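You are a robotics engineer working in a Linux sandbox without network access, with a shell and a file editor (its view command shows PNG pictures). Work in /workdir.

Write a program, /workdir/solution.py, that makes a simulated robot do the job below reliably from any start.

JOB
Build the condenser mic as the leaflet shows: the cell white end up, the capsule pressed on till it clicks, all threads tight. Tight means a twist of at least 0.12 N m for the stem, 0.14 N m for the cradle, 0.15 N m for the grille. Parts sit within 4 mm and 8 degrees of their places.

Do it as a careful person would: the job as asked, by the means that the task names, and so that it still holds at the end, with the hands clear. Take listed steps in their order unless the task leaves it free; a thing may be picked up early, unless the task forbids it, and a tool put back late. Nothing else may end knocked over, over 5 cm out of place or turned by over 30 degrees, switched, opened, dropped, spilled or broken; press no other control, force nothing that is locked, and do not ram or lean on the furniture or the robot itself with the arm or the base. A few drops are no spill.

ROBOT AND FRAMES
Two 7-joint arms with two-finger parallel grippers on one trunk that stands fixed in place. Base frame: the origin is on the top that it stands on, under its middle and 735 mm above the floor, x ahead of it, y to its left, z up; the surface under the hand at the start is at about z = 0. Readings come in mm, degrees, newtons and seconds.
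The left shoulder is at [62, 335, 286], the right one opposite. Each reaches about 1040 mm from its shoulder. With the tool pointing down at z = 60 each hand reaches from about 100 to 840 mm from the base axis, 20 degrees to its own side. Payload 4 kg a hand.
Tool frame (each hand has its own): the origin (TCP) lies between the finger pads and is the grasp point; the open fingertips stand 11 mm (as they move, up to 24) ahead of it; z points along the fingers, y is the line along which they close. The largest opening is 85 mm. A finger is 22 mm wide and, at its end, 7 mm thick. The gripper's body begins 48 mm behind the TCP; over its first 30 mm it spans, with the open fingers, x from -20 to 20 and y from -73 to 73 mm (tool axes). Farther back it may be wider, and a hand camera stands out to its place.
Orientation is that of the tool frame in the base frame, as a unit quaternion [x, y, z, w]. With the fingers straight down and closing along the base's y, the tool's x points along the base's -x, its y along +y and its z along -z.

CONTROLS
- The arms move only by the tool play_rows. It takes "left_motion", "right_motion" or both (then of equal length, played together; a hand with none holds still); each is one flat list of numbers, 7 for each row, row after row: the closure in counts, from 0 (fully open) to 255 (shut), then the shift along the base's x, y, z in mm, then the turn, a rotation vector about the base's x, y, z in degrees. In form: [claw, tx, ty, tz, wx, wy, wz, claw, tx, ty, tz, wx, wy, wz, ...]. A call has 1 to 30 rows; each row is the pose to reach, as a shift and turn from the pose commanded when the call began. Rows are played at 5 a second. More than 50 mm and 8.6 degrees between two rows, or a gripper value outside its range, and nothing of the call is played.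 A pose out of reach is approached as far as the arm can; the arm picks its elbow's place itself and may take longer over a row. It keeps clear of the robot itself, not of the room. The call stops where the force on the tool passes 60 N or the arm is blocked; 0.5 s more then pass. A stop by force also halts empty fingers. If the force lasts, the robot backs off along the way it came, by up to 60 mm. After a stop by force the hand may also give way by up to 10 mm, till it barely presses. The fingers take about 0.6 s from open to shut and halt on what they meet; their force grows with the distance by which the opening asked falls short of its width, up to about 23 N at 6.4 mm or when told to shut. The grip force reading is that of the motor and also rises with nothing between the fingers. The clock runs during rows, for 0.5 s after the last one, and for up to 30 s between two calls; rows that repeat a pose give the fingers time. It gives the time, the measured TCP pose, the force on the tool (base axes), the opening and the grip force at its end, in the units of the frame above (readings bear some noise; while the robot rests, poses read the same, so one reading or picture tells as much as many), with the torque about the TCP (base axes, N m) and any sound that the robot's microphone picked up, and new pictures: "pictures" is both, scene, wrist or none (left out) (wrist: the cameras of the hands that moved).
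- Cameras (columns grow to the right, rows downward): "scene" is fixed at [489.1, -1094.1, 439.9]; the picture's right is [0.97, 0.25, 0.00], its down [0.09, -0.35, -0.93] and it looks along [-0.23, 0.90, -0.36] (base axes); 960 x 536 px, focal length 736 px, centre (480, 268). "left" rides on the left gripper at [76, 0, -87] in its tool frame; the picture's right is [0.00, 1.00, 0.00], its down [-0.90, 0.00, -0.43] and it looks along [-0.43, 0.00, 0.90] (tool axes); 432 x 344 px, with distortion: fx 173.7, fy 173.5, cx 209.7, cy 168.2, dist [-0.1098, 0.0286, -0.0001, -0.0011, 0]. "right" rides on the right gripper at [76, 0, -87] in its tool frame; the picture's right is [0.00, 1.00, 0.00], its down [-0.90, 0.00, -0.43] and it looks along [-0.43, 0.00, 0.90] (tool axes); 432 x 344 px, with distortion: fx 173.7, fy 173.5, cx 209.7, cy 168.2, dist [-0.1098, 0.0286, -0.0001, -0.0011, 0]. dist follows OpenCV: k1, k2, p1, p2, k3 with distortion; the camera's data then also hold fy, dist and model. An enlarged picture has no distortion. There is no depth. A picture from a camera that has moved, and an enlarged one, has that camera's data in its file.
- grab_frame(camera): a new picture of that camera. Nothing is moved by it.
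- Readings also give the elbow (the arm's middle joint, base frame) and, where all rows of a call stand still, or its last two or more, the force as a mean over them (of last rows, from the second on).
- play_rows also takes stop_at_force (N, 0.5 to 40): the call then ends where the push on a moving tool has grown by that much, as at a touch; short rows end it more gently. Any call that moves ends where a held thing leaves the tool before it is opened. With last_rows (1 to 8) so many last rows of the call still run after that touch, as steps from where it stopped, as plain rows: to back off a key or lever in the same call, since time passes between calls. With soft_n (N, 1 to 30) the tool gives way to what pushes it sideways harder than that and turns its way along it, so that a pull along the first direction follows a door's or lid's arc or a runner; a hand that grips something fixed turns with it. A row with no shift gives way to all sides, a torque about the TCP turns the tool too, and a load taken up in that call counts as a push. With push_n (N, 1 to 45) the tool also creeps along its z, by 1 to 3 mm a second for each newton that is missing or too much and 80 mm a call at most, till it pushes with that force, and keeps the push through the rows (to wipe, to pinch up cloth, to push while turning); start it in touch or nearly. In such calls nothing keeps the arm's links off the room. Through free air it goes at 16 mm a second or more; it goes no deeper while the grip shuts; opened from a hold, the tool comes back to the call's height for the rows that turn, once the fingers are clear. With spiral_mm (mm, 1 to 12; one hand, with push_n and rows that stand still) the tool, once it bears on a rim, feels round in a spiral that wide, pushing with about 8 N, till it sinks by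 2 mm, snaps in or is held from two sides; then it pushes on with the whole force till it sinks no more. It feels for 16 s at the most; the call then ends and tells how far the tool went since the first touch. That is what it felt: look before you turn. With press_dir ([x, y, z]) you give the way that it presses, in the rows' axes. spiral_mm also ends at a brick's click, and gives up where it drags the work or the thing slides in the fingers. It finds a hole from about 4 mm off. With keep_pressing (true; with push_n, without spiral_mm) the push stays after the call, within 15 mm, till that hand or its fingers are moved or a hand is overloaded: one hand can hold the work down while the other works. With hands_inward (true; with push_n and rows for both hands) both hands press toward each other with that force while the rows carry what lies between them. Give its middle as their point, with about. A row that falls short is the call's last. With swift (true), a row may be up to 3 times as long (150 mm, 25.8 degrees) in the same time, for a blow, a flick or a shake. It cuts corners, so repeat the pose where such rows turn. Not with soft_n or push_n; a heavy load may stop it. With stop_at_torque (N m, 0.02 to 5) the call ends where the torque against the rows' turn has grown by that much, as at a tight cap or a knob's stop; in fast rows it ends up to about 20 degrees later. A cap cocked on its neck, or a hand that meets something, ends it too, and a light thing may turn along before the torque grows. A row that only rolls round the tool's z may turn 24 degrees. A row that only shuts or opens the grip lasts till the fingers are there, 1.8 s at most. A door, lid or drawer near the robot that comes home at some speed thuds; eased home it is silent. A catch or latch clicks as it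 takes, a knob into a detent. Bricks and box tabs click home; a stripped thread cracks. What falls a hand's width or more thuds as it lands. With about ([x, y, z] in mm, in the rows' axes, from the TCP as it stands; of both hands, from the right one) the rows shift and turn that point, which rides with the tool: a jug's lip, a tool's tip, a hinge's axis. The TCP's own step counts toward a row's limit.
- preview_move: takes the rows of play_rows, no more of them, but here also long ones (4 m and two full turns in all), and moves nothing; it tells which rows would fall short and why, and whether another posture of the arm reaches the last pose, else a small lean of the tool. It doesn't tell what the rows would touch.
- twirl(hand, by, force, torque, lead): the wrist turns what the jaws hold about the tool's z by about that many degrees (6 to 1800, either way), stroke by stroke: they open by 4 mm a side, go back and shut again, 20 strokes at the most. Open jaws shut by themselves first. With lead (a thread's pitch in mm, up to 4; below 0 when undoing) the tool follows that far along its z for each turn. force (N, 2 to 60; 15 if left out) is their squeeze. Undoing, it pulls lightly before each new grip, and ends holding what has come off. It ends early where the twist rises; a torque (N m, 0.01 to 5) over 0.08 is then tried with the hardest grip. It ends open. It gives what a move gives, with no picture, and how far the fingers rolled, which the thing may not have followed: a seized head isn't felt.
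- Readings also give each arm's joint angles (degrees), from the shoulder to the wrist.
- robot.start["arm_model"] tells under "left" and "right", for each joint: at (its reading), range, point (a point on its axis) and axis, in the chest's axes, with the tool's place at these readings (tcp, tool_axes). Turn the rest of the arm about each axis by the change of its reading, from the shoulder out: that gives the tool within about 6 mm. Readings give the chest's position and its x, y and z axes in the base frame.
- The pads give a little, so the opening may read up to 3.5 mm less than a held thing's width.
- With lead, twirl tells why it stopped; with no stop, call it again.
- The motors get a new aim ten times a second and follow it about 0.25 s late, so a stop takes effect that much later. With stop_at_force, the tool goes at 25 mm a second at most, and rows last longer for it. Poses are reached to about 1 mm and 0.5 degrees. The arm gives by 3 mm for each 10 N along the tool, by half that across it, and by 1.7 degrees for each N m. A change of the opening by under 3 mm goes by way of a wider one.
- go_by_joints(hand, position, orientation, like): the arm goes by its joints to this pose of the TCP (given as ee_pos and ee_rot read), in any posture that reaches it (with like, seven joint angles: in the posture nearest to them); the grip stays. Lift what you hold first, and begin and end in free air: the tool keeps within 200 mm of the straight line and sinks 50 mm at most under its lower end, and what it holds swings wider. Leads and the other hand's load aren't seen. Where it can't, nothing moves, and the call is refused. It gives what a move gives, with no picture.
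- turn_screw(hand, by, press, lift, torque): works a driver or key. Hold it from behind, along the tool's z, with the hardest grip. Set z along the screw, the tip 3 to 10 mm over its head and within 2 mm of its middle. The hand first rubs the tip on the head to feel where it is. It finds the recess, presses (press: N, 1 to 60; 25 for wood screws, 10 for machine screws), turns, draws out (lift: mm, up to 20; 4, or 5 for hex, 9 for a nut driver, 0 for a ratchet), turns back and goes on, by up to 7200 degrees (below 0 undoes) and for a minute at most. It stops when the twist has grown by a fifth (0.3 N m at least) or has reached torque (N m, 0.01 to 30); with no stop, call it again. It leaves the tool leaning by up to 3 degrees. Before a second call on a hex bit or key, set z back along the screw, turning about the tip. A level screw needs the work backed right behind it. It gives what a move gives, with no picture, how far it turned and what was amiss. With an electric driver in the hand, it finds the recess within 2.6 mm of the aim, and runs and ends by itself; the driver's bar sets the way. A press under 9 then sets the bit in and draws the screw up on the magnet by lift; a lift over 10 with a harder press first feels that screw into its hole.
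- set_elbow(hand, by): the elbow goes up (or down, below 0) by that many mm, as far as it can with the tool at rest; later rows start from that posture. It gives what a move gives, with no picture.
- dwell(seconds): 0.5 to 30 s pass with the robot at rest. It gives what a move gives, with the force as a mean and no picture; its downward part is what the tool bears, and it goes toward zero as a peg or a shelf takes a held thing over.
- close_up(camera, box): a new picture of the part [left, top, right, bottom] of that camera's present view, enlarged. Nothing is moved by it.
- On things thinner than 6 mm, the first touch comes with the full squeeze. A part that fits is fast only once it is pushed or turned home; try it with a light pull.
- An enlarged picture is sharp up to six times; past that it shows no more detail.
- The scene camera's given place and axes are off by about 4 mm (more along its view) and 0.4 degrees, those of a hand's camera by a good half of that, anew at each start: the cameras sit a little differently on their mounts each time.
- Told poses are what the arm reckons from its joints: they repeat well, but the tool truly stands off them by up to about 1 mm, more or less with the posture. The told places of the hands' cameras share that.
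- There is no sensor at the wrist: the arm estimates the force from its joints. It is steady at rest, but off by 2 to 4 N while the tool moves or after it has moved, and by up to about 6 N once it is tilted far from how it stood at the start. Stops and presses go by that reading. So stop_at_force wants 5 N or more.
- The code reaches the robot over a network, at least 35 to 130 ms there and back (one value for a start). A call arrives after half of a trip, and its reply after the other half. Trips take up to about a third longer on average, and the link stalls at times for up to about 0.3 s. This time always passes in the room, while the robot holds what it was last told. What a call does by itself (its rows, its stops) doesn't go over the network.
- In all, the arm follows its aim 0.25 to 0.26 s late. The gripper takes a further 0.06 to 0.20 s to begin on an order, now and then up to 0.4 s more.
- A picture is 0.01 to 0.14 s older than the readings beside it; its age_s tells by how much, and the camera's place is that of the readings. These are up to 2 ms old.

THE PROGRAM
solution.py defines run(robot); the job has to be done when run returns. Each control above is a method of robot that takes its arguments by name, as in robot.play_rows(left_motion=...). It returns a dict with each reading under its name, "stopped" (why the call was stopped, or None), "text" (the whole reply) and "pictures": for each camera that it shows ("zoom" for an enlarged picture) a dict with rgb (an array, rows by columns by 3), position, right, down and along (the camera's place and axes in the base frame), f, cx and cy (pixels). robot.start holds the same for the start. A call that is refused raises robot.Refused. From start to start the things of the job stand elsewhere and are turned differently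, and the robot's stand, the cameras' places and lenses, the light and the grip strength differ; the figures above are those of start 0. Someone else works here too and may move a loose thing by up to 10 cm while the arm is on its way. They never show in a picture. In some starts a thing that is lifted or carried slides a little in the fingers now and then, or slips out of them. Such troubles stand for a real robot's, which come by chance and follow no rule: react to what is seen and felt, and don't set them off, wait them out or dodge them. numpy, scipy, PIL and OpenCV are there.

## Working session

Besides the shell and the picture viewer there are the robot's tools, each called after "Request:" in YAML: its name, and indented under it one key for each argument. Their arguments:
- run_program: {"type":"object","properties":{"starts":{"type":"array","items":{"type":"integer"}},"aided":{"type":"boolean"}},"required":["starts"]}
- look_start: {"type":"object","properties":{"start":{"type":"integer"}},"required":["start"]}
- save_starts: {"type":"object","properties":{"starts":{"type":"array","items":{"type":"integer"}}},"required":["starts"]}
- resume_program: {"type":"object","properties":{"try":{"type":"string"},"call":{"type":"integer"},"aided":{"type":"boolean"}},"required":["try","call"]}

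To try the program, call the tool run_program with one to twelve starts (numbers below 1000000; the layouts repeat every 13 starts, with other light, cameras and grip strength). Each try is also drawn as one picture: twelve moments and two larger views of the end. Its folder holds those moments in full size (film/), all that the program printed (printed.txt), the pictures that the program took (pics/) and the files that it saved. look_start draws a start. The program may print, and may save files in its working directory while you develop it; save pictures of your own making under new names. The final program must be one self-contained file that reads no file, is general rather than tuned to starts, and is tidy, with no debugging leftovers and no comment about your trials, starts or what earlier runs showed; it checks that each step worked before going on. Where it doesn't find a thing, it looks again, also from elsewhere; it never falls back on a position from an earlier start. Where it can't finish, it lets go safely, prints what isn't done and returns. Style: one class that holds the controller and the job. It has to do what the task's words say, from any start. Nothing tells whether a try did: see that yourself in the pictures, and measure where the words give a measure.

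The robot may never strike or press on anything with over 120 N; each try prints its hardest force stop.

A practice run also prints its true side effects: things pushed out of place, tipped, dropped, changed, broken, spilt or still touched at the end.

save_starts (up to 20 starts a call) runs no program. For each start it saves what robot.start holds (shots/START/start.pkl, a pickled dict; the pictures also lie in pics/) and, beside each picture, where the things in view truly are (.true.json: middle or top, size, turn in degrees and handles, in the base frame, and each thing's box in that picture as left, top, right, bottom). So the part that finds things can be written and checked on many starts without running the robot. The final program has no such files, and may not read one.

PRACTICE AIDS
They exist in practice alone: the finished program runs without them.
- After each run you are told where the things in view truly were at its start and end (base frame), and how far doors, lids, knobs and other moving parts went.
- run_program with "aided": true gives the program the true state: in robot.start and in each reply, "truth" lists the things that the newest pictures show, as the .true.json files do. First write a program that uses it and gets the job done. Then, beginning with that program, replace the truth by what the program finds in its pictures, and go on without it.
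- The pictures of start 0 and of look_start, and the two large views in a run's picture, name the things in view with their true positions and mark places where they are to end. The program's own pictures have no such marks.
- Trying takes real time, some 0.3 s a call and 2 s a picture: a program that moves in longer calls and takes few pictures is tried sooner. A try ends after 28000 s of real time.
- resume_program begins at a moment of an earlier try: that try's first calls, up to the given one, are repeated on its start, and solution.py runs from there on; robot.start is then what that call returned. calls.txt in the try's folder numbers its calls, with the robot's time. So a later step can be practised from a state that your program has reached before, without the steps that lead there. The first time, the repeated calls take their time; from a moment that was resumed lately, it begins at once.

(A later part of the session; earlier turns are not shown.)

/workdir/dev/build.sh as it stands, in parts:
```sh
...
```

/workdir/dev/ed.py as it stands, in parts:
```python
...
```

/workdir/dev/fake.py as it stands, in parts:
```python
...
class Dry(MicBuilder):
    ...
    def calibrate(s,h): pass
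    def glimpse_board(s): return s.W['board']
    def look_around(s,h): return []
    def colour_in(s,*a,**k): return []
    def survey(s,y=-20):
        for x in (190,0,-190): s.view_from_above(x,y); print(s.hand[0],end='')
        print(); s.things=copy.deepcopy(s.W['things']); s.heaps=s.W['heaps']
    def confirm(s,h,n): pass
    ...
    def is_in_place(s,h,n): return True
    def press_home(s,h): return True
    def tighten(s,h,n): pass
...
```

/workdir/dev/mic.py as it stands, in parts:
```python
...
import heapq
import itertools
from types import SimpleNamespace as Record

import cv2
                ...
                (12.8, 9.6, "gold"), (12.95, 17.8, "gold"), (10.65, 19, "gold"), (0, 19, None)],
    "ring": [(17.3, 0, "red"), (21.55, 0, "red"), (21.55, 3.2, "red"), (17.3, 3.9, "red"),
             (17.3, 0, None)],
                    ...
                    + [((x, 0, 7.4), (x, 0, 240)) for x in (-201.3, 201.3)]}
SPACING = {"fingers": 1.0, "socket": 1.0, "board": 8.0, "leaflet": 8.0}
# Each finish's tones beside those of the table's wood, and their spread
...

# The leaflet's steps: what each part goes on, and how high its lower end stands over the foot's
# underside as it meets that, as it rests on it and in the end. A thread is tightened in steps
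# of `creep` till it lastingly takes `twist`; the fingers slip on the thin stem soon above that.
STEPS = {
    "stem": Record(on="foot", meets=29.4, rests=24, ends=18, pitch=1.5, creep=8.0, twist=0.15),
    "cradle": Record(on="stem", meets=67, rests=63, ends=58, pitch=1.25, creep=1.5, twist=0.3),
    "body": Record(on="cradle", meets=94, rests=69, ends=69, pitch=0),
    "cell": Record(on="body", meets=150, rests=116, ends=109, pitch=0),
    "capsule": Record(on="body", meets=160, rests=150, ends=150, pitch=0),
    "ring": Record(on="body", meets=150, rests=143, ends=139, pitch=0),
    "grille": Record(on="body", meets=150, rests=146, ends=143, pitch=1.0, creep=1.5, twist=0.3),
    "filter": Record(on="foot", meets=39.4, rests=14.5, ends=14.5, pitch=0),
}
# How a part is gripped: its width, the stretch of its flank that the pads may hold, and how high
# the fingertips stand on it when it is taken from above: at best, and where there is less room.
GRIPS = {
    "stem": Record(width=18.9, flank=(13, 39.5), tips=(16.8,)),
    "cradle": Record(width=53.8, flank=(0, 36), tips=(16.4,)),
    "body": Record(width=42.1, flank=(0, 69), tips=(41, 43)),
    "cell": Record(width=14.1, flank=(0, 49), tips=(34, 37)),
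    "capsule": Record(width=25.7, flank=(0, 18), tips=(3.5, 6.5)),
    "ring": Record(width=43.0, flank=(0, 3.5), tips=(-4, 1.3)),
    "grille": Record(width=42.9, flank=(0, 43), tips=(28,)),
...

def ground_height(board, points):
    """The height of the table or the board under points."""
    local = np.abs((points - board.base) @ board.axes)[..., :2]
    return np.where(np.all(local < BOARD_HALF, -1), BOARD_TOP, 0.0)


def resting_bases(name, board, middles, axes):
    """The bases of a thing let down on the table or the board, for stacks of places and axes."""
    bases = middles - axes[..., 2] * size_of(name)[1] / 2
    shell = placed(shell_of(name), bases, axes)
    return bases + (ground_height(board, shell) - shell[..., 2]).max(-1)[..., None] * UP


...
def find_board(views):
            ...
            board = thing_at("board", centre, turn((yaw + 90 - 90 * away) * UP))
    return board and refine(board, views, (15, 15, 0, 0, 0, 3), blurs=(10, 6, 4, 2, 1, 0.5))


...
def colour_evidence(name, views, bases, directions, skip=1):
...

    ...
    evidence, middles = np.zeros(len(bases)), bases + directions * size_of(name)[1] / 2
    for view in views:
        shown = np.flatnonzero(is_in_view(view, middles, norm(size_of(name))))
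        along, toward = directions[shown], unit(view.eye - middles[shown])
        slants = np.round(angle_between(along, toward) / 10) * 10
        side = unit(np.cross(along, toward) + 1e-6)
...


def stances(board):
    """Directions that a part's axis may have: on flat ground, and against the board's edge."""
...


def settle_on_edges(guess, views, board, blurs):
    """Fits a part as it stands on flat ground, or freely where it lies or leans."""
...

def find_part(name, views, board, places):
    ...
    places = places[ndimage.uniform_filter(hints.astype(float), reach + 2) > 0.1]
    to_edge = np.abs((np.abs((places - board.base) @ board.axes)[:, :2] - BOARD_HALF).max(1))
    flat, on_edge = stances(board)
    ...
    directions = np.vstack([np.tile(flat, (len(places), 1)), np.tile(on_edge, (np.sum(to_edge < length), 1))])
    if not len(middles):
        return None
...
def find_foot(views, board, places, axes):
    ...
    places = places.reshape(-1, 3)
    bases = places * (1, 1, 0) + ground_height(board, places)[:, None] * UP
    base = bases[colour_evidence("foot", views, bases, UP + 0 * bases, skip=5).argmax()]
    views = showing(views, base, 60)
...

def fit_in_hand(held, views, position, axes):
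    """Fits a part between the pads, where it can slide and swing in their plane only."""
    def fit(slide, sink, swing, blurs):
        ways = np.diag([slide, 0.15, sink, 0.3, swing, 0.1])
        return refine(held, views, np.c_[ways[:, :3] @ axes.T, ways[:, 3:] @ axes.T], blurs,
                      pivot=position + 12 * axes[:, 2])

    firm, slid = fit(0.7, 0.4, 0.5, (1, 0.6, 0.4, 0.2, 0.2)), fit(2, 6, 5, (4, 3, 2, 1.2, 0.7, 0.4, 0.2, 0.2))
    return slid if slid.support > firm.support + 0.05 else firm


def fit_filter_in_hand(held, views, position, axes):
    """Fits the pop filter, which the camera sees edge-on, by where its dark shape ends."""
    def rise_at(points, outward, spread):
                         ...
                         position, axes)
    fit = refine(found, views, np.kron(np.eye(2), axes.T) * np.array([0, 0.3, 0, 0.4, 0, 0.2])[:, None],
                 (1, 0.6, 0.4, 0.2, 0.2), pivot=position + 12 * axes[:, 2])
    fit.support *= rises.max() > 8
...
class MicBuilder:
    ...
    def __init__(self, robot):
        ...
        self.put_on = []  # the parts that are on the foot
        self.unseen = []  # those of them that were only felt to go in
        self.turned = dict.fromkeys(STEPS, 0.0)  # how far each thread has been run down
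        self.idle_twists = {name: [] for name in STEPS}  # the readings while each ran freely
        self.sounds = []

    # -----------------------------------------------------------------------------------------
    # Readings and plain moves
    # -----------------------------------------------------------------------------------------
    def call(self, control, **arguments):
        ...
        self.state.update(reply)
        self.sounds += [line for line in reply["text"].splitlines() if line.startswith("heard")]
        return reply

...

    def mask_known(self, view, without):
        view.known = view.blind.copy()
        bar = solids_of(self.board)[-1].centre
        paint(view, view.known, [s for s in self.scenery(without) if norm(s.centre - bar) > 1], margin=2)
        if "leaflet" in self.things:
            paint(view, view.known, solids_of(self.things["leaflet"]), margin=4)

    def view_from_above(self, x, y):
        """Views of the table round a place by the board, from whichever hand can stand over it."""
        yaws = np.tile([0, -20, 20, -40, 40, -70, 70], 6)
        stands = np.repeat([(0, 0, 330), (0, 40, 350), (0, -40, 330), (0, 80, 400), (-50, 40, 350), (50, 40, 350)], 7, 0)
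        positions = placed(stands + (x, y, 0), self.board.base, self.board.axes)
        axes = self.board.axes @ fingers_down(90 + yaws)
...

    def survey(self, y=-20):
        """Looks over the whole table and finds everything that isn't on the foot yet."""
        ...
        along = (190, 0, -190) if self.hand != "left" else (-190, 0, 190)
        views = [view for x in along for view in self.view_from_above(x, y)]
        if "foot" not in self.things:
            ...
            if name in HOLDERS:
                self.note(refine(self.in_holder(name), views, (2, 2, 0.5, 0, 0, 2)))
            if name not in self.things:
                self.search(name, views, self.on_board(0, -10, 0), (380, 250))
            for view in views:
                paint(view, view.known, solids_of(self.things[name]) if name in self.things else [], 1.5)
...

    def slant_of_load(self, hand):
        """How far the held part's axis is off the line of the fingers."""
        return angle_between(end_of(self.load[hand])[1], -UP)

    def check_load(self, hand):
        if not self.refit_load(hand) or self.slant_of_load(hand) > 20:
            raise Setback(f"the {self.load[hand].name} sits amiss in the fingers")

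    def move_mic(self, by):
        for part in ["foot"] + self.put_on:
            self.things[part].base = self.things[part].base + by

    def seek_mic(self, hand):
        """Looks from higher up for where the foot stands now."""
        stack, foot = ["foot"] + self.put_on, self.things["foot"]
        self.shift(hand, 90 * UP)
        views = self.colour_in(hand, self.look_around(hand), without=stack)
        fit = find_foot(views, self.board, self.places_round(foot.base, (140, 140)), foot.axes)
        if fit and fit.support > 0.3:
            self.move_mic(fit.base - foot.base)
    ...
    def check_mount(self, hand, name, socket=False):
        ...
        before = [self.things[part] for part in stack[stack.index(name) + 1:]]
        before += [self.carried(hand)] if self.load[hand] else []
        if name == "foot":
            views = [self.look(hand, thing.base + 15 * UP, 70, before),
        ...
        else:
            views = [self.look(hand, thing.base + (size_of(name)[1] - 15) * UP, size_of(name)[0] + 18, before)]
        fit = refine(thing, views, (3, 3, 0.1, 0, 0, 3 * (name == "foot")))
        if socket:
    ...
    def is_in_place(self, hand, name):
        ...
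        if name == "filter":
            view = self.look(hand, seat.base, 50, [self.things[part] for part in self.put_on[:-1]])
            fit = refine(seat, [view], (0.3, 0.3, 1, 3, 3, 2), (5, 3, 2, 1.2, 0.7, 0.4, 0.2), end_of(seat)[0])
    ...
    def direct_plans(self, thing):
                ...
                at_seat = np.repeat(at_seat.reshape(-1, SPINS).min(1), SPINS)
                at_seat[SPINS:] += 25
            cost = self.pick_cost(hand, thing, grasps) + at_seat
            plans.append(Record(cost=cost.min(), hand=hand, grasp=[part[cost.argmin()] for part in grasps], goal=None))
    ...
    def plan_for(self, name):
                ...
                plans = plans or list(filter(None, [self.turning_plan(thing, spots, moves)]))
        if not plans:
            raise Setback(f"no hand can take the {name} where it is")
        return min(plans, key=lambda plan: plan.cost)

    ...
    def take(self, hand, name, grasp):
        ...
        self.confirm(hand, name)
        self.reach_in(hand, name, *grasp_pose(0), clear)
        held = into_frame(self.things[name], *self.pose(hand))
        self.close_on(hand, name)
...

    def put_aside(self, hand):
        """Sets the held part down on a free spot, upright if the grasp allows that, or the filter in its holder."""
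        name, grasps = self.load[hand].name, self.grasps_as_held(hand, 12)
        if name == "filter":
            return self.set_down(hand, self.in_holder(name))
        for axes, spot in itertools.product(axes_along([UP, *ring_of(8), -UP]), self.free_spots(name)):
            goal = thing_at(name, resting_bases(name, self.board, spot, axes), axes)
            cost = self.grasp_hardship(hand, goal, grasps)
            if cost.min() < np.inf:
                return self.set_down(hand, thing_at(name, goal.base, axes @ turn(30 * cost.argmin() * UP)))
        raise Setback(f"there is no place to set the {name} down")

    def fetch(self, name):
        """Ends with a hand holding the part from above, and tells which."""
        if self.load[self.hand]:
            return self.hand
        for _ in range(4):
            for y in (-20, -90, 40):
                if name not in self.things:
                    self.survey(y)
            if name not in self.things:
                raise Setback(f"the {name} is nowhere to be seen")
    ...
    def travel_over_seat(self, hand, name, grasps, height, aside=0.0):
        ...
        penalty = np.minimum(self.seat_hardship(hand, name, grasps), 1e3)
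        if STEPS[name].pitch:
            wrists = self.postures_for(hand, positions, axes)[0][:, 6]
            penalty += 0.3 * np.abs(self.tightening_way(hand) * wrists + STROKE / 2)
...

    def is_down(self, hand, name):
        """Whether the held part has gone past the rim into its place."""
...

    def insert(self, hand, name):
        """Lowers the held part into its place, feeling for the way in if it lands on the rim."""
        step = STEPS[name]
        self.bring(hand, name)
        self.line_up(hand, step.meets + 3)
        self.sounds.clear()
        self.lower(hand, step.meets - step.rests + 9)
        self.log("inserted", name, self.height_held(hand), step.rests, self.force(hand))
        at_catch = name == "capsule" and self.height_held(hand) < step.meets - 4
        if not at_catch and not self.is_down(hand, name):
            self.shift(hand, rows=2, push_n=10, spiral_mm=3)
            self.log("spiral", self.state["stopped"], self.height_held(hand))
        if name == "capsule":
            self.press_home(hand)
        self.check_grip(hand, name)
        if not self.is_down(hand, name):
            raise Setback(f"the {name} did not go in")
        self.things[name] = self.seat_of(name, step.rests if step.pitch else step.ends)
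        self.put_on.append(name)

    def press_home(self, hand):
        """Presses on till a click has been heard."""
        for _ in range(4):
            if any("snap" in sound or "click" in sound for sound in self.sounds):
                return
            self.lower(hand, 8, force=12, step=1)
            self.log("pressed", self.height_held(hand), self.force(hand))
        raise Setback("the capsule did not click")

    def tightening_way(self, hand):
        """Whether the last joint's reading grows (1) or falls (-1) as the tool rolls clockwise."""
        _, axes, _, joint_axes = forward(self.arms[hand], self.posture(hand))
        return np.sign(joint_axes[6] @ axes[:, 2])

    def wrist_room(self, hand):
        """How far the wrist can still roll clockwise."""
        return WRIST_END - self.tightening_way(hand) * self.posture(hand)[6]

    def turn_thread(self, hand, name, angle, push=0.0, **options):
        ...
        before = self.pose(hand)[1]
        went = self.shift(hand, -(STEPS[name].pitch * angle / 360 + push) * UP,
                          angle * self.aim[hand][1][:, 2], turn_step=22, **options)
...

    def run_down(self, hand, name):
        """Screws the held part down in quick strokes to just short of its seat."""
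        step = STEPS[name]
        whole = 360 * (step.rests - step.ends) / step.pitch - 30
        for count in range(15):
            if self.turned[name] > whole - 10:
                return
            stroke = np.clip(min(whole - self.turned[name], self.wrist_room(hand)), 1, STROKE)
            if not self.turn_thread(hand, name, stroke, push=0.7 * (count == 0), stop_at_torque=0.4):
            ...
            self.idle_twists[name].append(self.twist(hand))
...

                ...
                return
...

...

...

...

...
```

```bash
cd /workdir; grep -h "heard" runs/023_*/log.txt runs/020_*/log.txt | sed 's/.*\[.heard/heard/; s/{.*//' | sort | uniq -c; grep -n "heard" runs/023_start4/log.txt | cut -c1-60,180-330; grep -h "tighten" runs/023_*/log.txt | cut -c1-420; cd dev; python3 - <<'EOF'
from x import sheet; import glob,pickle,sys
import mic
S=pickle.load(open('/workdir/runs/023_start4/shots.pkl','rb'))
for s in S:
    if s['call']>415 and 'capsule' in s['truth']: t=s['truth']['capsule']; print(s['call'],t['centre'],t['tilt'],t['yaw'],t['foot_top_z'],end=' | ')
R='/workdir/runs/023_start4/fit/'
sheet([glob.glob(R+f'{c:04d}*')[0] for c in (532,538,586,533,548,587)],'/workdir/pics/a.png',3)
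EOF
```

```text
      1 heard: pop'] 
     11 heard: snap'] 
      1 heard: thud'] 
97:[422 t=618 rt=914]   ! play_rows stopped in row 13 (left ng as the tool got ['heard: snap'] {'left': [0.2, -0.3, 0.7]}
138:[544 t=815 rt=1175]   ! play_rows None ['heard: pop'] {'
[110 t=159 rt=288] tighten stem 1482 [ 9 12 13 36 18 30 28 23] [10  5 12 12 10 33 11  9 14]
[247 t=354 rt=569] tighten cradle 1448 [ -6   4  -7 -12   4  -7  -3] [-4  3  1 -2  7 10 16 22 25 23 22 23 24 25 20 23 28 24 28 26 23 24 28 33 58]
[234 t=343 rt=551] tighten stem 1456 [  4  -5  -3 -12 -18 -11 -15] [-8  3 26 24 20 12 40]
[333 t=476 rt=759] tighten cradle 1438 [  2   4  -5  -4 -12 -14  -3] [ 8 10 16 19 16 16 22 14 14 14 23 25 28 27 28 32 28 28 53]
[577 t=776 rt=1237] tighten grille 1077 [-5 10  3 -8 -7] [25 24 19 21 16 17 16 17 20 18 22 20 20 36 33 25 39 32]
[138 t=195 rt=337] tighten stem 1474 [30 16 20 16 14 14  8  3] [-14   1   5   7  24   6  26  26]
[229 t=327 rt=532] tighten cradle 1436 [  1  14  -1 -11   8  26   8   7  18] [ 9 11 11  8 12 11 26 17 36 17 11 27 15 28 37 35 42]
[491 t=698 rt=1102] tighten grille 1075 [-13 -22   8  -9 -11] [-10   0   7   0  -8   2   9   8  11   9  24   8  13  -1  17  28  47]
[165 t=267 rt=428] tighten stem 1458 [ 12  -2  -4   7   5  22  16 -13] [ 1 25 22  1 20 22]
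[259 t=400 rt=637] tighten cradle 1442 [16  4 12  7  4 11 20 37 10] [ 1  3  5 11 18 23 15 14 11 16 26 20 23 16 21 20 25 28 18 21 44]
[133 t=197 rt=360] tighten stem 1458 [ 4 -7  0 -8  9 -3  2 -9] [14 -4 19  5 37 29]
[222 t=333 rt=556] tighten cradle 1442 [  2   4 -15 -10   0   3   5] [-2 -5 -9  0  6 12 20  9 18 17 26 23 21 19 17 23 25 29 30 33 62]
[664 t=1024 rt=1698] tighten grille 1077 [-4 -1 -8 -2 -3] [-3  1 20 14  9 -2 11 24 22 28 27 24 12 19 19 20 30 44]
[196 t=244 rt=436] tighten stem 2002 [-5 -2  6 -1  3 10  1  5] [12 13  8  2  3  9 15  3 13 -1  7 10 20 15 14 18  7 19]
[315 t=404 rt=690] tighten cradle 1440 [  2  -2  -8   7  -1  -6   4 -22  -6] [ 7 12 10 17 15 17 20 24 19 21 21 22 19 19 19 24 18 24 28 78]
[566 t=748 rt=1219] tighten grille 1078 [14  1 17 10  5] [ -4   1   5 -16   4  -5  -1   8  10   0  14  18  12  22  15  28  27  12  24  45]
[110 t=167 rt=294] tighten stem 1458 [ -6 -17   2  -4 -24 -20  -4 -17] [ 9 10 37 14 23  3]
[200 t=293 rt=488] tighten cradle 1442 [ -4  -4 -20   2  -5 -10  -3  -2] [11  8 15 10  7 19 22 21 30 21 19 24 26 16 17 31 21 20 27 26 60]
417 [299.0, -266.0, 192.0] 0 -47.0 [182.0, 201.0] | 425 [300.0, -265.0, 169.0] 0 -47.0 [159.0, 178.0] | 433 [300.0, -265.0, 169.0] 0 -47.0 [159.0, 178.0] | 438 [300.0, -265.0, 169.0] 0 -47.0 [159.0, 178.0] | 450 [300.0, -265.0, 169.0] 0 -47.0 [159.0, 178.0] | 451 [300.0, -265.0, 169.0] 0 -47.0 [159.0, 178.0] | 456 [300.0, -265.0, 169.0] 0 -47.0 [159.0, 178.0] | 465 [301.0, -265.0, 169.0] 0 -37.0 [159.0, 178.0] | 466 [301.0, -265.0, 169.0] 0 -37.0 [159.0, 178.0] | 469 [301.0, -265.0, 169.0] 0 -37.0 [159.0, 178.0] | 478 [300.0, -265.0, 169.0] 0 -30.0 [159.0, 178.0] | 482 [300.0, -265.0, 169.0] 0 -30.0 [159.0, 178.0] | 487 [300.0, -265.0, 169.0] 0 -30.0 [159.0, 178.0] | 498 [300.0, -265.0, 169.0] 0 -30.0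 [159.0, 178.0] | 506 [300.0, -265.0, 169.0] 0 -30.0 [159.0, 178.0] | 515 [300.0, -265.0, 169.0] 0 -30.0 [159.0, 178.0] | 520 [300.0, -265.0, 169.0] 0 -30.0 [159.0, 178.0] | 532 [300.0, -265.0, 169.0] 0 -30.0 [159.0, 178.0] | 533 [300.0, -265.0, 169.0] 0 -30.0 [159.0, 178.0] | 538 [300.0, -265.0, 169.0] 0 -30.0 [159.0, 178.0] | 547 [300.0, -265.0, 169.0] 0 -30.0 [159.0, 178.0] | 548 [300.0, -265.0, 169.0] 0 -30.0 [159.0, 178.0] | 553 [300.0, -265.0, 169.0] 0 -30.0 [159.0, 178.0] | 565 [300.0, -266.0, 169.0] 0 -29.0 [159.0, 178.0] | 572 [300.0, -266.0, 169.0] 0 -29.0 [159.0, 178.0] | 575 [300.0, -266.0, 169.0] 0 -29.0 [159.0, 178.0] | 577 [300.0, -266.0, 169.0] 0 -29.0 [159.0, 178.0] | 586 [300.0, -266.0, 169.0] 0 -29.0 [159.0, 178.0] | 587 [300.0, -266.0, 169.0] 0 -29.0 [159.0, 178.0] | 592 [300.0, -266.0, 169.0] 0 -29.0 [159.0, 178.0] | 609 [299.0, -265.0, 169.0] 0 -28.0 [159.0, 178.0] | 618 [299.0, -265.0, 169.0] 0 -28.0 [159.0, 178.0] | 669 [299.0, -265.0, 169.0] 0 -28.0 [159.0, 178.0] | 676 [299.0, -265.0, 169.0] 0 -28.0 [159.0, 178.0] | 681 [299.0, -265.0, 169.0] 0 -28.0 [159.0, 178.0] | 693 [299.0, -265.0, 169.0] 0 -28.0 [159.0, 178.0] | 694 [299.0, -265.0, 169.0] 0 -28.0 [159.0, 178.0] | 695 [299.0, -265.0, 169.0] 0 -28.0 [159.0, 178.0] | 696 [299.0, -265.0, 169.0] 0 -28.0 [159.0, 178.0] | 711 [299.0, -265.0, 169.0] 0 -28.0 [159.0, 178.0] | 
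```

View /workdir/pics/a.png

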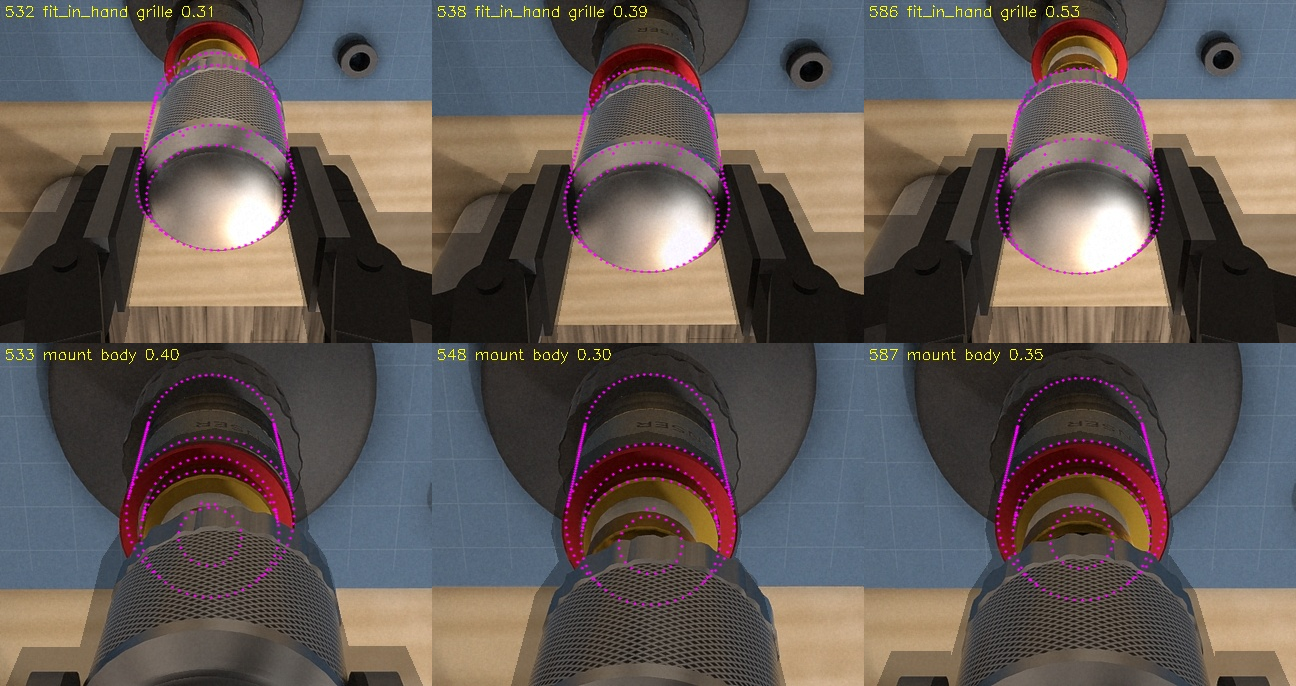

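```bash
cd /workdir/dev; export OMP_NUM_THREADS=1 OPENBLAS_NUM_THREADS=1; grep "note " ../runs/023_start11/log.txt | head -12; cat > d11.py <<'EOF'
from fake import *
r=Kin(11); m=Dry(r); r.m=m; W=world(11); m.board=W['board']; m.things=copy.deepcopy(W['things']); m.heaps=W['heaps']; m.hand='right'
for n in ('stem','cradle','body','cell'): m.things[n]=m.seat_of(n,STEPS[n].ends); m.put_on.append(n)
c0=m.things['capsule'].base.copy(); print((c0-m.board.base)@m.board.axes, m.things['capsule'].axes[:,2], (m.things['leaflet'].base-m.board.base)@m.board.axes)
for d in [(0,0),(2,0),(-2,0),(0,2),(0,-2),(-2,-2),(2,2)]:
    m.things['capsule'].base=c0+m.board.axes@(*d,0); print(d,end='')
    try: p=m.plan_for('capsule'); print('      z',(m.things['capsule'].axes@p.grasp[1])[:,2]@m.board.axes,'x',(m.things['capsule'].axes@p.grasp[1])[:,0]@m.board.axes)
    except Setback as e: print(e)
EOF
timeout 250 python3 d11.py
```

```text
[37 t=24 rt=73]   note foot True 0.46 [-1.  0. 24.] tilt 0 [-0.14  0.76 -5.3 ]
[37 t=24 rt=76]   note filter True 0.61 [220.  45. 164.] tilt 0 [ 0.8   0.29 59.87]
[37 t=24 rt=77]   note ring True 0.76 [246. -45.  20.] tilt 0 [ 0.81 -0.47  0.64]
[37 t=24 rt=79]   note cradle True 0.68 [  -6. -201.   19.] tilt 0 [-0.45 -0.48  0.78]
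[37 t=24 rt=88]   note body True 0.64 [-184.  -24.   51.] tilt 0 [0.96 0.48 1.17]
[37 t=24 rt=93]   note grille True 0.65 [  59. -126.   25.] tilt 0 [ 0.47 -0.42 -0.1 ]
[37 t=24 rt=99]   note cell True 0.69 [-38. 119.   9.] tilt 88 [0.08 0.38 2.13]
[37 t=24 rt=100]   note capsule True 0.45 [240.  78.  22.] tilt 7 [0.66 0.72 2.61]
[37 t=24 rt=104]   note stem True 0.54 [ 139. -131.   25.] tilt 0 [ 0.9  -0.16  0.03]
[241.95  78.35  10.14] [0. 0. 1.] [ 44.64 154.68   0.  ]
(0, 0)  capsule right cost 103 tilt 22 slant 22 ('-> ', array([-160.,    5.,    9.]), array([0., 0., 1.])) t=4.5
      z [-0.19 -0.33 -0.92] x [ 0.46  0.8  -0.38]
(2, 0)  capsule right cost 101 tilt 23 slant 23 ('-> ', array([-160.,    5.,    9.]), array([0., 0., 1.])) t=4.0
      z [-0.15 -0.35 -0.92] x [ 0.36  0.85 -0.38]
(-2, 0)  capsule right cost 98 tilt 22 slant 22 ('-> ', array([-160.,    5.,    9.]), array([0., 0., 1.])) t=4.0
      z [-0.19 -0.33 -0.92] x [ 0.46  0.8  -0.38]
(0, 2)  capsule right cost 99 tilt 22 slant 22 ('-> ', array([-160.,    5.,    9.]), array([0., 0., 1.])) t=4.3
      z [-0.19 -0.33 -0.92] x [ 0.46  0.8  -0.38]
(0, -2)  capsule right cost 108 tilt 23 slant 23 ('-> ', array([-160.,    5.,    9.]), array([0., 0., 1.])) t=4.2
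      z [-0.15 -0.35 -0.92] x [ 0.36  0.85 -0.38]
(-2, -2)  capsule right cost 107 tilt 22 slant 22 ('-> ', array([-160.,    5.,    9.]), array([0., 0., 1.])) t=4.2
      z [-0.19 -0.33 -0.92] x [ 0.46  0.8  -0.38]
(2, 2)  capsule right cost 106 tilt 23 slant 23 ('-> ', array([-160.,    5.,    9.]), array([0., 0., 1.])) t=4.4
      z [-0.15 -0.35 -0.92] x [ 0.36  0.85 -0.38]
```

View /workdir/runs/023_start11/film.png

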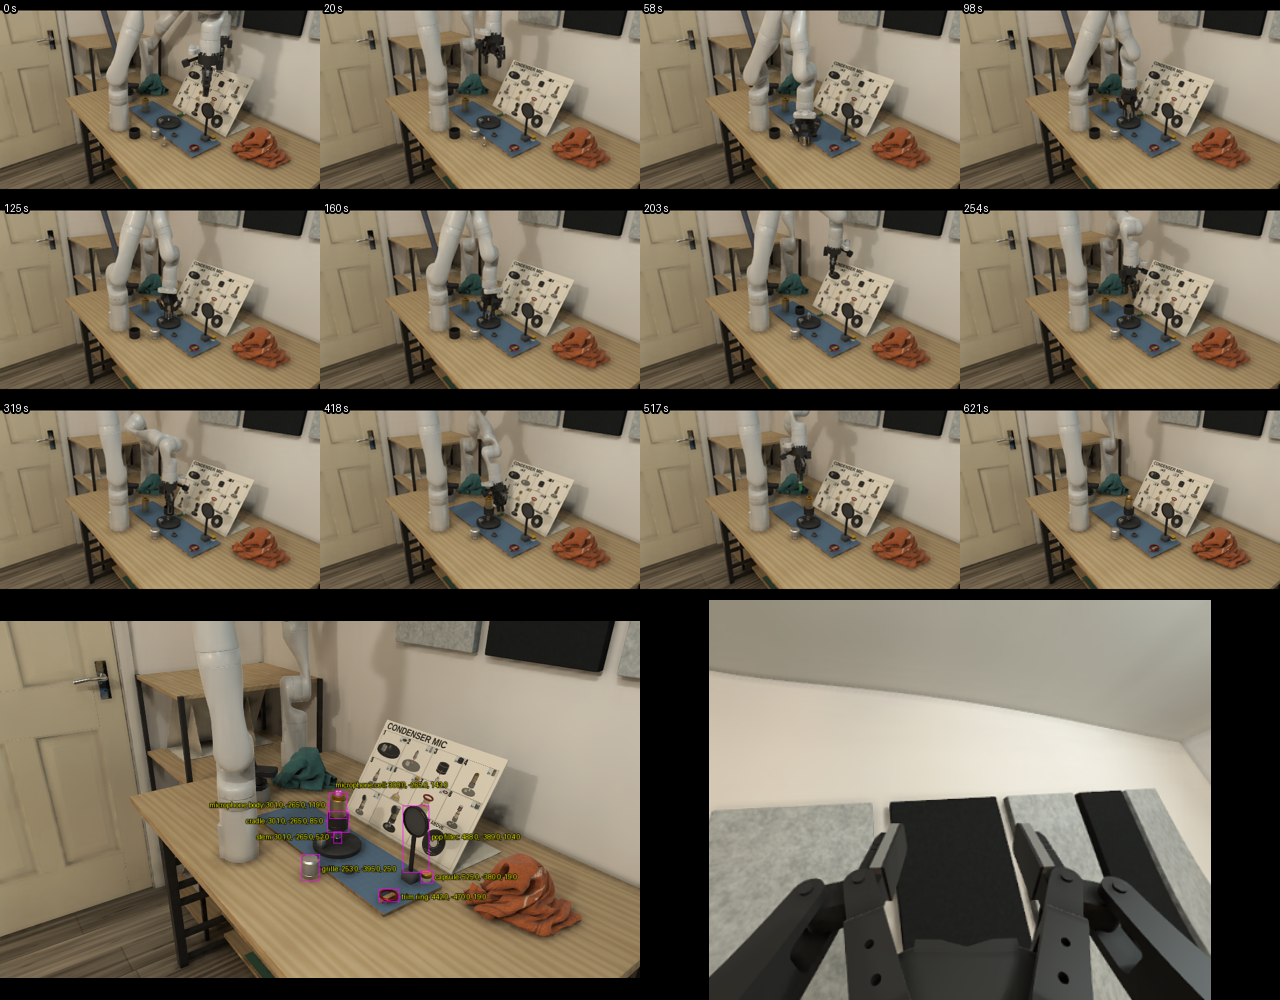

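```bash
cd /workdir/dev; export OMP_NUM_THREADS=1 OPENBLAS_NUM_THREADS=1; cp -r src src_023; cat > e5.py <<'EOF'
from ed import *
# ---- kit
sub('20','''    "ring": [(17.3''','''    "head": [(0, 80.3, "gold"), (16.5, 80.3, "gold"), (12.8, 81, "white"), (12.8, 90.6, "gold"),
             (12.95, 98.8, "gold"), (10.65, 100, "gold"), (0, 100, None)],  # the body's top and the capsule
    "ring": [(17.3''')
sub('20','SPACING = {"fingers": 1.0, "socket": 1.0,','SPACING = {"fingers": 1.0, "socket": 1.0, "head": 1.0,')
between('20',"# The leaflet's steps","# How a part is gripped",'''# The leaflet's steps: what each part goes on, and how high its lower end stands over the foot's
# underside as it meets that, once it is past the rim, as it is let go and in the end.
STEPS = {
    "stem": Record(on="foot", meets=29.4, inside=27.2, rests=24, ends=18),
    "cradle": Record(on="stem", meets=67, inside=65.4, rests=63, ends=58),
    "body": Record(on="cradle", meets=94, inside=80, rests=69, ends=69),
    "cell": Record(on="body", meets=150, inside=135, rests=116, ends=109),
    "capsule": Record(on="body", meets=160, inside=156, rests=150, ends=150),
    "ring": Record(on="body", meets=150, inside=147.5, rests=143, ends=139),
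    "grille": Record(on="body", meets=150, inside=148.4, rests=146, ends=143),
    "filter": Record(on="foot", meets=39.4, inside=19, rests=14.5, ends=14.5),
}
# A thread is tightened in steps of `creep` till it lastingly takes `twist`. The fingers slip on the
# thin stem soon above its twist, but the cradle's passes through it and tightens it further.
THREADS = {
    "stem": Record(pitch=1.5, creep=8.0, twist=0.13),
    "cradle": Record(pitch=1.25, creep=1.5, twist=0.3),
    "grille": Record(pitch=1.0, creep=1.5, twist=0.3),
}
''')
sub('20','tips=(-4, 1.3)','tips=(-3, -1, 1.3)')
# ---- shapes
between('40','def ground_height','def resting_bases','''def ground_height(board, points):
    """The height of what is under points: the table, the board, the ring's bar or the foot."""
    local, height = (points - board.base) @ board.axes, np.zeros(points.shape[:-1])
    for centre, half in (BLOCKS["board"][0], BLOCKS["board"][-1]):
        height[np.all(np.abs(local - centre)[..., :2] < half[:2], -1)] = centre[2] + half[2]
    if board.foot:
        _, top, radius = rods_of("foot")[0]
        height[norm((points - board.foot.base)[..., :2]) < radius] = board.foot.base[2] + top
    return height


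''')
sub('40','let down on the table or the board,','let down on the ground,')
# ---- find
sub('47','''    return board and refine(board, views, (15, 15, 0, 0, 0, 3), blurs=(10, 6, 4, 2, 1, 0.5))
''','''    if board:
        board = refine(board, views, (15, 15, 0, 0, 0, 3), blurs=(10, 6, 4, 2, 1, 0.5))
        board.foot = None
    return board
''')
between('47','def stances','def settle_on_edges','''def stances(name, board, places):
    """The places and axis directions that a part may rest in: on flat ground, or against a step in it."""
    radius, length = size_of(name)
    ground = ground_height(board, places)
    near, far = (ground_height(board, places[:, None] + reach * ring_of(24)) for reach in (radius + 4, length / 2 + 4))
    kinds = [(places, [UP, -UP, *ring_of(24)]),
             (places[near.max(1) > ground], [side * turn(lean * way) @ UP for side in (1, -1)
                                             for lean in (14, 27) for way in ring_of(4)]),
             (places[np.ptp(far, axis=1) > 0], [unit(way + rise * UP) for rise in (-0.3, 0.3) for way in ring_of(16)])]
    return (np.vstack([np.repeat(where, len(ways), 0) for where, ways in kinds]),
            np.vstack([np.tile(ways, (len(where), 1)) for where, ways in kinds]) @ board.axes.T)


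''')
between('47','    to_edge = np.abs(','    if not len(middles)','''    middles, directions = stances(name, board, places)
''')
sub('47','''    bases = places * (1, 1, 0) + ground_height(board, places)[:, None] * UP
''','''    on_board = np.all(np.abs((places - board.base) @ board.axes)[:, :2] < BOARD_HALF, -1)
    bases = places * (1, 1, 0) + BOARD_TOP * on_board[:, None] * UP
''')
between('47','def fit_in_hand','def fit_filter_in_hand','''def fit_in_hand(held, views, position, axes):
    """Fits a part between the pads: as it was gripped, unless it shows clearly better as having slid."""
    def fit(sunk, slack, blurs):
        start = thing_at(held.name, held.base + sunk * axes[:, 2], held.axes)
        return refine(start, views, tool_slack(axes, slack), blurs, pivot=position + 12 * axes[:, 2])

    firm = fit(0, (0.7, 0.15, 0.4, 0.3, 0.5, 0.1), (1, 0.6, 0.4, 0.2, 0.2))
    slid = max((fit(sunk, (2, 0.3, 4, 3, 4, 2), (3, 2, 1.2, 0.7, 0.4, 0.2, 0.2)) for sunk in (0, -6, 6, 12)),
               key=lambda each: each.support)
    return slid if slid.support > firm.support + 0.05 else firm


''')
sub('47','def fit_in_hand(held','''def tool_slack(axes, slack):
    """Shifts along and turns about the tool's axes, as ways to move for `refine`."""
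    return np.diag(slack) @ np.kron(np.eye(2), axes.T)


def fit_in_hand(held''')
sub('47','np.kron(np.eye(2), axes.T) * np.array([0, 0.3, 0, 0.4, 0, 0.2])[:, None],\n                 (1','tool_slack(axes, (0, 0.3, 0, 0.4, 0, 0.2)),\n                 (1')
# ---- motion
sub('50','''        self.unseen = []  # those of them that were only felt to go in
        self.turned = dict.fromkeys(STEPS, 0.0)  # how far each thread has been run down
        self.idle_twists = {name: [] for name in STEPS}  # the readings while each ran freely
        self.sounds = []
''','''        self.unseen = []  # those of them that were only felt to go in
        self.turned = dict.fromkeys(STEPS, 0.0)  # how far each has been screwed down
        self.idle_twists = {name: [] for name in THREADS}  # the readings while each ran freely
        self.clicked = False  # whether the capsule's catch has been heard to take
        self.popped = False  # and to let go again
        self.vantages = itertools.cycle((-20, -90, 40))  # how far across the board surveys are made
''')
sub('50','''        self.sounds += [line for line in reply["text"].splitlines() if line.startswith("heard")]
''','''        heard = " ".join(line for line in reply["text"].splitlines() if line.startswith("heard"))
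        for sound in re.findall("snap|click|pop", heard):
            self.popped = sound == "pop"
            self.clicked |= not self.popped and "cell" in self.put_on
''')
sub('10','import itertools\n','import itertools\nimport re\n')
# ---- look
between('60','    def mask_known','    def view_from_above','''    def mask_known(self, view, without):
        """Masks what is known to be in a view, but not the ring's bar and the foot: a part may lie on them."""
        view.known, on_foot = view.blind.copy(), np.zeros_like(view.blind)
        foot = solids_of(self.things["foot"])[:1] if "foot" in self.things else []
        grounds = np.array([solid.centre for solid in solids_of(self.board)[-1:] + foot])
        paint(view, view.known, [s for s in self.scenery(without) if norm(s.centre - grounds).min() > 1], margin=2)
        if "leaflet" in self.things:
            paint(view, view.known, solids_of(self.things["leaflet"]), margin=4)
        paint(view, on_foot, foot if "foot" not in without else [], margin=2)
        view.odds[on_foot > 0] *= [finish not in ("dark", "bore") for finish in FINISHES]

''')
sub('60','def survey(self, y=-20):','def survey(self):')
sub('60','''        views = [view for x in along''','''        y = next(self.vantages)
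        views = [view for x in along''')
sub('60','views, (2, 2, 0.5, 0, 0, 2)))','views, (2, 2, 0, 0, 0, 2)))')
sub('60','''        for view in views:
            self.mask_known(view, without=())
            paint(view, view.known, solids_of(self.in_holder("filter")), 2)
''','''        board.foot = self.things["foot"]
        for view in views:
            self.mask_known(view, without=())
            paint(view, view.known, solids_of(board.foot) + solids_of(self.in_holder("filter")), 2)
''')
between('60','    def slant_of_load','    def move_mic','''    def slant_of_load(self, hand):
        """How far the held part's axis is off the line of the fingers."""
        return angle_between(end_of(self.load[hand])[1], -UP)

    def tips_on_load(self, hand):
        """How high the fingertips stand on the held part."""
        return self.load[hand].base[2] - tip_reach(GRIPS[self.load[hand].name].width)

    def sits_well(self, hand):
        """Whether a part can be put on as it is held: about straight, and with the fingertips out of the way."""
        name = self.load[hand].name
        lowest = {"cell": 17, "capsule": -4, "ring": -7}.get(name, 0)
        return name == "filter" or self.slant_of_load(hand) < 20 and self.tips_on_load(hand) > lowest

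    def check_load(self, hand):
        if not self.refit_load(hand) or not self.sits_well(hand):
            raise Setback(f"the {self.load[hand].name} sits amiss in the fingers")

''')
sub('60','''        before += [self.carried(hand)] if self.load[hand] else []
        if name == "foot":''','''        shape = thing
        if name == "body" and "capsule" in stack and "grille" not in stack:
            shape, before = thing_at("head", thing.base, thing.axes), []
        before += [self.carried(hand)] if self.load[hand] else []
        if name == "foot":''')
sub('60','''thing.base + (size_of(name)[1] - 15) * UP, size_of(name)[0] + 18, before)]
        fit = refine(thing, views''','''thing.base + (size_of(shape.name)[1] - 15) * UP, size_of(name)[0] + 18, before)]
        fit = refine(shape, views''')
sub('60','[self.things[part] for part in self.put_on[:-1]]','[self.things[part] for part in self.put_on if part != name]')
# ---- handle
sub('70','''                at_seat[SPINS:] += 25
''','''                rise = grasps[0][:, 2] + tip_reach(GRIPS[thing.name].width) * grasps[1][:, 2, 2]
                at_seat[SPINS:] += 15 + 4 * (rise[SPINS:] - rise[0])
''')
sub('70','''        if not plans:
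            raise''','''        if not plans:
            del self.things[name]
            raise''')
sub('70','''        self.reach_in(hand, name, *grasp_pose(0), clear)
''','''        # The flat ring leaves the pads so little to hold that their tips may graze the ground.
        self.reach_in(hand, name, *grasp_pose(-1 if name == "ring" else 0), clear)
''')
between('70','    def put_aside','    def fetch','''    def put_aside(self, hand):
        """Puts the held part in its holder or on a free spot, upright if the grasp allows that.

        Where the fingertips stand out below it, it is let go as low as they permit.
        """
        name, grasps = self.load[hand].name, self.grasps_as_held(hand, 12)
        if name == "filter":
            return self.set_down(hand, self.in_holder(name))
        goals = [self.in_holder(name)] if name in HOLDERS else []
        goals += [thing_at(name, resting_bases(name, self.board, spot, axes), axes)
                  for axes, spot in itertools.product(axes_along([UP, *ring_of(8), -UP]), self.free_spots(name))]
        for goal in goals:
            short = 1.5 - self.tips_gap(*on_thing(goal, *grasps), GRIPS[name].width).max()
            goal.base += np.clip(short, 0, 14) * UP
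            cost = self.grasp_hardship(hand, goal, grasps)
            if cost.min() < np.inf:
                return self.set_down(hand, thing_at(name, goal.base, goal.axes @ turn(30 * cost.argmin() * UP)))
        raise Setback(f"there is no place to set the {name} down")

''')
sub('70','''            for y in (-20, -90, 40):
                if name not in self.things:
                    self.survey(y)
''','''            if name not in self.things:
                self.survey()
''')
# ---- job
sub('80','        if STEPS[name].pitch:\n            wrists','        if name in THREADS:\n            wrists')
between('80','    def is_down','    def tightening_way','''    def insert(self, hand, name):
        """Lowers the held part into its place, feeling for the way in if it lands on the rim.

        Tells whether the grip is straight and deep enough to go on with.
        """
        step = STEPS[name]
        self.bring(hand, name)
        self.line_up(hand, step.meets + 3)
        self.lower(hand, step.meets - step.rests + 9)
        self.log("inserted", name, self.height_held(hand), step.rests, self.force(hand))
        if self.height_held(hand) > step.inside:
            self.shift(hand, rows=2, push_n=10, spiral_mm=2 if name == "grille" else 3)
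            self.log("spiral", self.state["stopped"], self.height_held(hand))
        self.check_grip(hand, name)
        if self.height_held(hand) > step.inside:
            raise Setback(f"the {name} did not go in")
        if name == "grille" and self.popped:
            raise Setback("the capsule came off its catch")
        firm = (name in THREADS or name == "capsule") and (
            norm(self.load[hand].base[:2]) < 1 and self.slant_of_load(hand) < 1.5
            and abs(self.tips_on_load(hand) - GRIPS[name].tips[0]) < 2.5)
        self.load[hand] = None
        self.things[name] = self.seat_of(name, step.rests if name in THREADS else step.ends)
        self.put_on.append(name)
        return firm

    def press_home(self, hand):
        """Presses the capsule on till it clicks."""
        for _ in range(3):
            if self.popped or not self.clicked:
                self.lower(hand, 8, force=12, step=1)
                self.log("pressed", self.clicked, self.popped, self.force(hand))
        if not self.clicked:
            raise Setback("the capsule did not click")
        self.popped = False

''')
sub('80','-(STEPS[name].pitch * angle','-(THREADS[name].pitch * angle')
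sub('80','''    def run_down(self, hand, name):
        """Screws the held part down in quick strokes to just short of its seat."""
        step = STEPS[name]
        whole = 360 * (step.rests - step.ends) / step.pitch - 30
''','''    def turn_left(self, name):
        """How far a thread has still to be turned to reach its seat."""
        return 360 * (STEPS[name].rests - STEPS[name].ends) / THREADS[name].pitch - self.turned[name]

    def run_down(self, hand, name):
        """Screws the held part down in quick strokes to just short of its seat."""
''')
sub('80','if self.turned[name] > whole - 10:','if self.turn_left(name) < 40:')
sub('80','min(whole - self.turned[name], self.wrist_room(hand))','min(self.turn_left(name) - 30, self.wrist_room(hand))')
sub('80','np.clip(whole - self.turned[name] + 60, 0, STROKE - 30)','np.clip(self.turn_left(name) + 30, 0, STROKE - 30)')
between('80','        step, twists = STEPS[name], []','                self.log("tighten"','''        thread, twists = THREADS[name], []
        idle = np.mean(self.idle_twists[name] + [0.0])
        for _ in range(int(450 / thread.creep)):
            self.make_room(hand, name, thread.creep)
            self.turn_thread(hand, name, thread.creep)
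            twists.append(self.twist(hand) - idle)
            lasting = len(twists) > 5 and np.mean(twists[-6:]) > thread.twist
            if twists[-1] > 0.43 or lasting and self.turn_left(name) < 0:
''')
between('80','    def regrip','    def recover','''    def regrip(self, hand, name):
        """Takes hold, from straight above, of a part that is on the foot already."""
        grasps, height = top_grasps(name), STEPS[name].ends
        if name in THREADS:
            height += THREADS[name].pitch * max(self.turn_left(name), 0) / 360
        self.things[name] = self.seat_of(name, height)
        self.grip(hand, GRIPS[name].width + PLAY)
        i = self.travel_over_seat(hand, name, [part[:SPINS] for part in grasps], height + HOVER)
        self.check_mount(hand, name)
        self.reach_in(hand, name, *on_thing(self.seat_of(name, height), grasps[0][i], grasps[1][i]), 35)
        self.close_on(hand, name)

    def fasten(self, hand, name, firm):
        """Presses or screws a part home. The grille needs the other hand to hold the body."""
        holder = None
        if name == "grille" or not firm:
            if self.width[hand] == 0:
                self.let_go(hand, name)
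                self.back_off(hand)
            if name == "grille":
                holder = self.hold_body()
                hand = OTHER[holder]
            self.regrip(hand, name)
        if name in THREADS:
            self.run_down(hand, name)
            self.tighten(hand, name)
        else:
            self.press_home(hand)
        self.things[name] = self.seat_of(name, STEPS[name].ends)
        self.let_go(hand, name)
        if holder:
            self.let_go(holder, "body")
            self.back_off(holder)
        self.hand = hand

    def mount(self, name):
        """Does one step of the leaflet, or what is left of it."""
        if name == "grille" and name not in self.put_on and self.popped:
            self.recover()
            self.mount("capsule")
        firm = name not in self.put_on and self.insert(self.fetch(name), name)
        if name in THREADS or name == "capsule" and (self.popped or not self.clicked):
            self.fasten(self.hand, name, firm)
        else:
            self.let_go(self.hand, name)
        self.back_off(self.hand)
        self.inspect(self.hand, name)

''')
sub('80','if name not in keep or name != "filter" and self.slant_of_load(hand) > 20:','if name not in keep or not self.sits_well(hand):')
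sub('80','''        if left:
            self.persist(self.recover)
''','''        if left:
            self.persist(self.recover)
        if self.popped and "capsule" not in left:
            left.insert(0, "capsule")
''')
sub('fake.py','def survey(s,y=-20):','def survey(s,y=-20):')
sub('fake.py',"s.heaps=s.W['heaps']","s.heaps=s.W['heaps']; s.board.foot=s.things['foot']")
sub('fake.py',"def press_home(s,h): return True","def press_home(s,h): s.clicked=True")
sub('fake.py',"def glimpse_board(s): return s.W['board']","def glimpse_board(s): s.W['board'].foot=None; return s.W['board']")
EOF
python3 e5.py && ./build.sh; grep -n "pitch\|is_down\|sounds" mic.py; grep -h -i -A1 "refus" ../runs/023_start2/calls.txt | cut -c1-400 | head
```

```text
115:    "stem": Record(pitch=1.5, creep=8.0, twist=0.13),
116:    "cradle": Record(pitch=1.25, creep=1.5, twist=0.3),
117:    "grille": Record(pitch=1.0, creep=1.5, twist=0.3),
316:        pitch = way * np.arccos(np.clip(rest[:, 2, 2], -1, 1))
318:        angles = np.degrees(np.c_[swing, lean, 0 * lean, bend, roll, pitch, twist]) * arm.signs
1843:        went = self.shift(hand, -(THREADS[name].pitch * angle / 360 + push) * UP,
1859:        return 360 * (STEPS[name].rests - STEPS[name].ends) / THREADS[name].pitch - self.turned[name]
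1927:            height += THREADS[name].pitch * max(self.turn_left(name), 0) / 360
```

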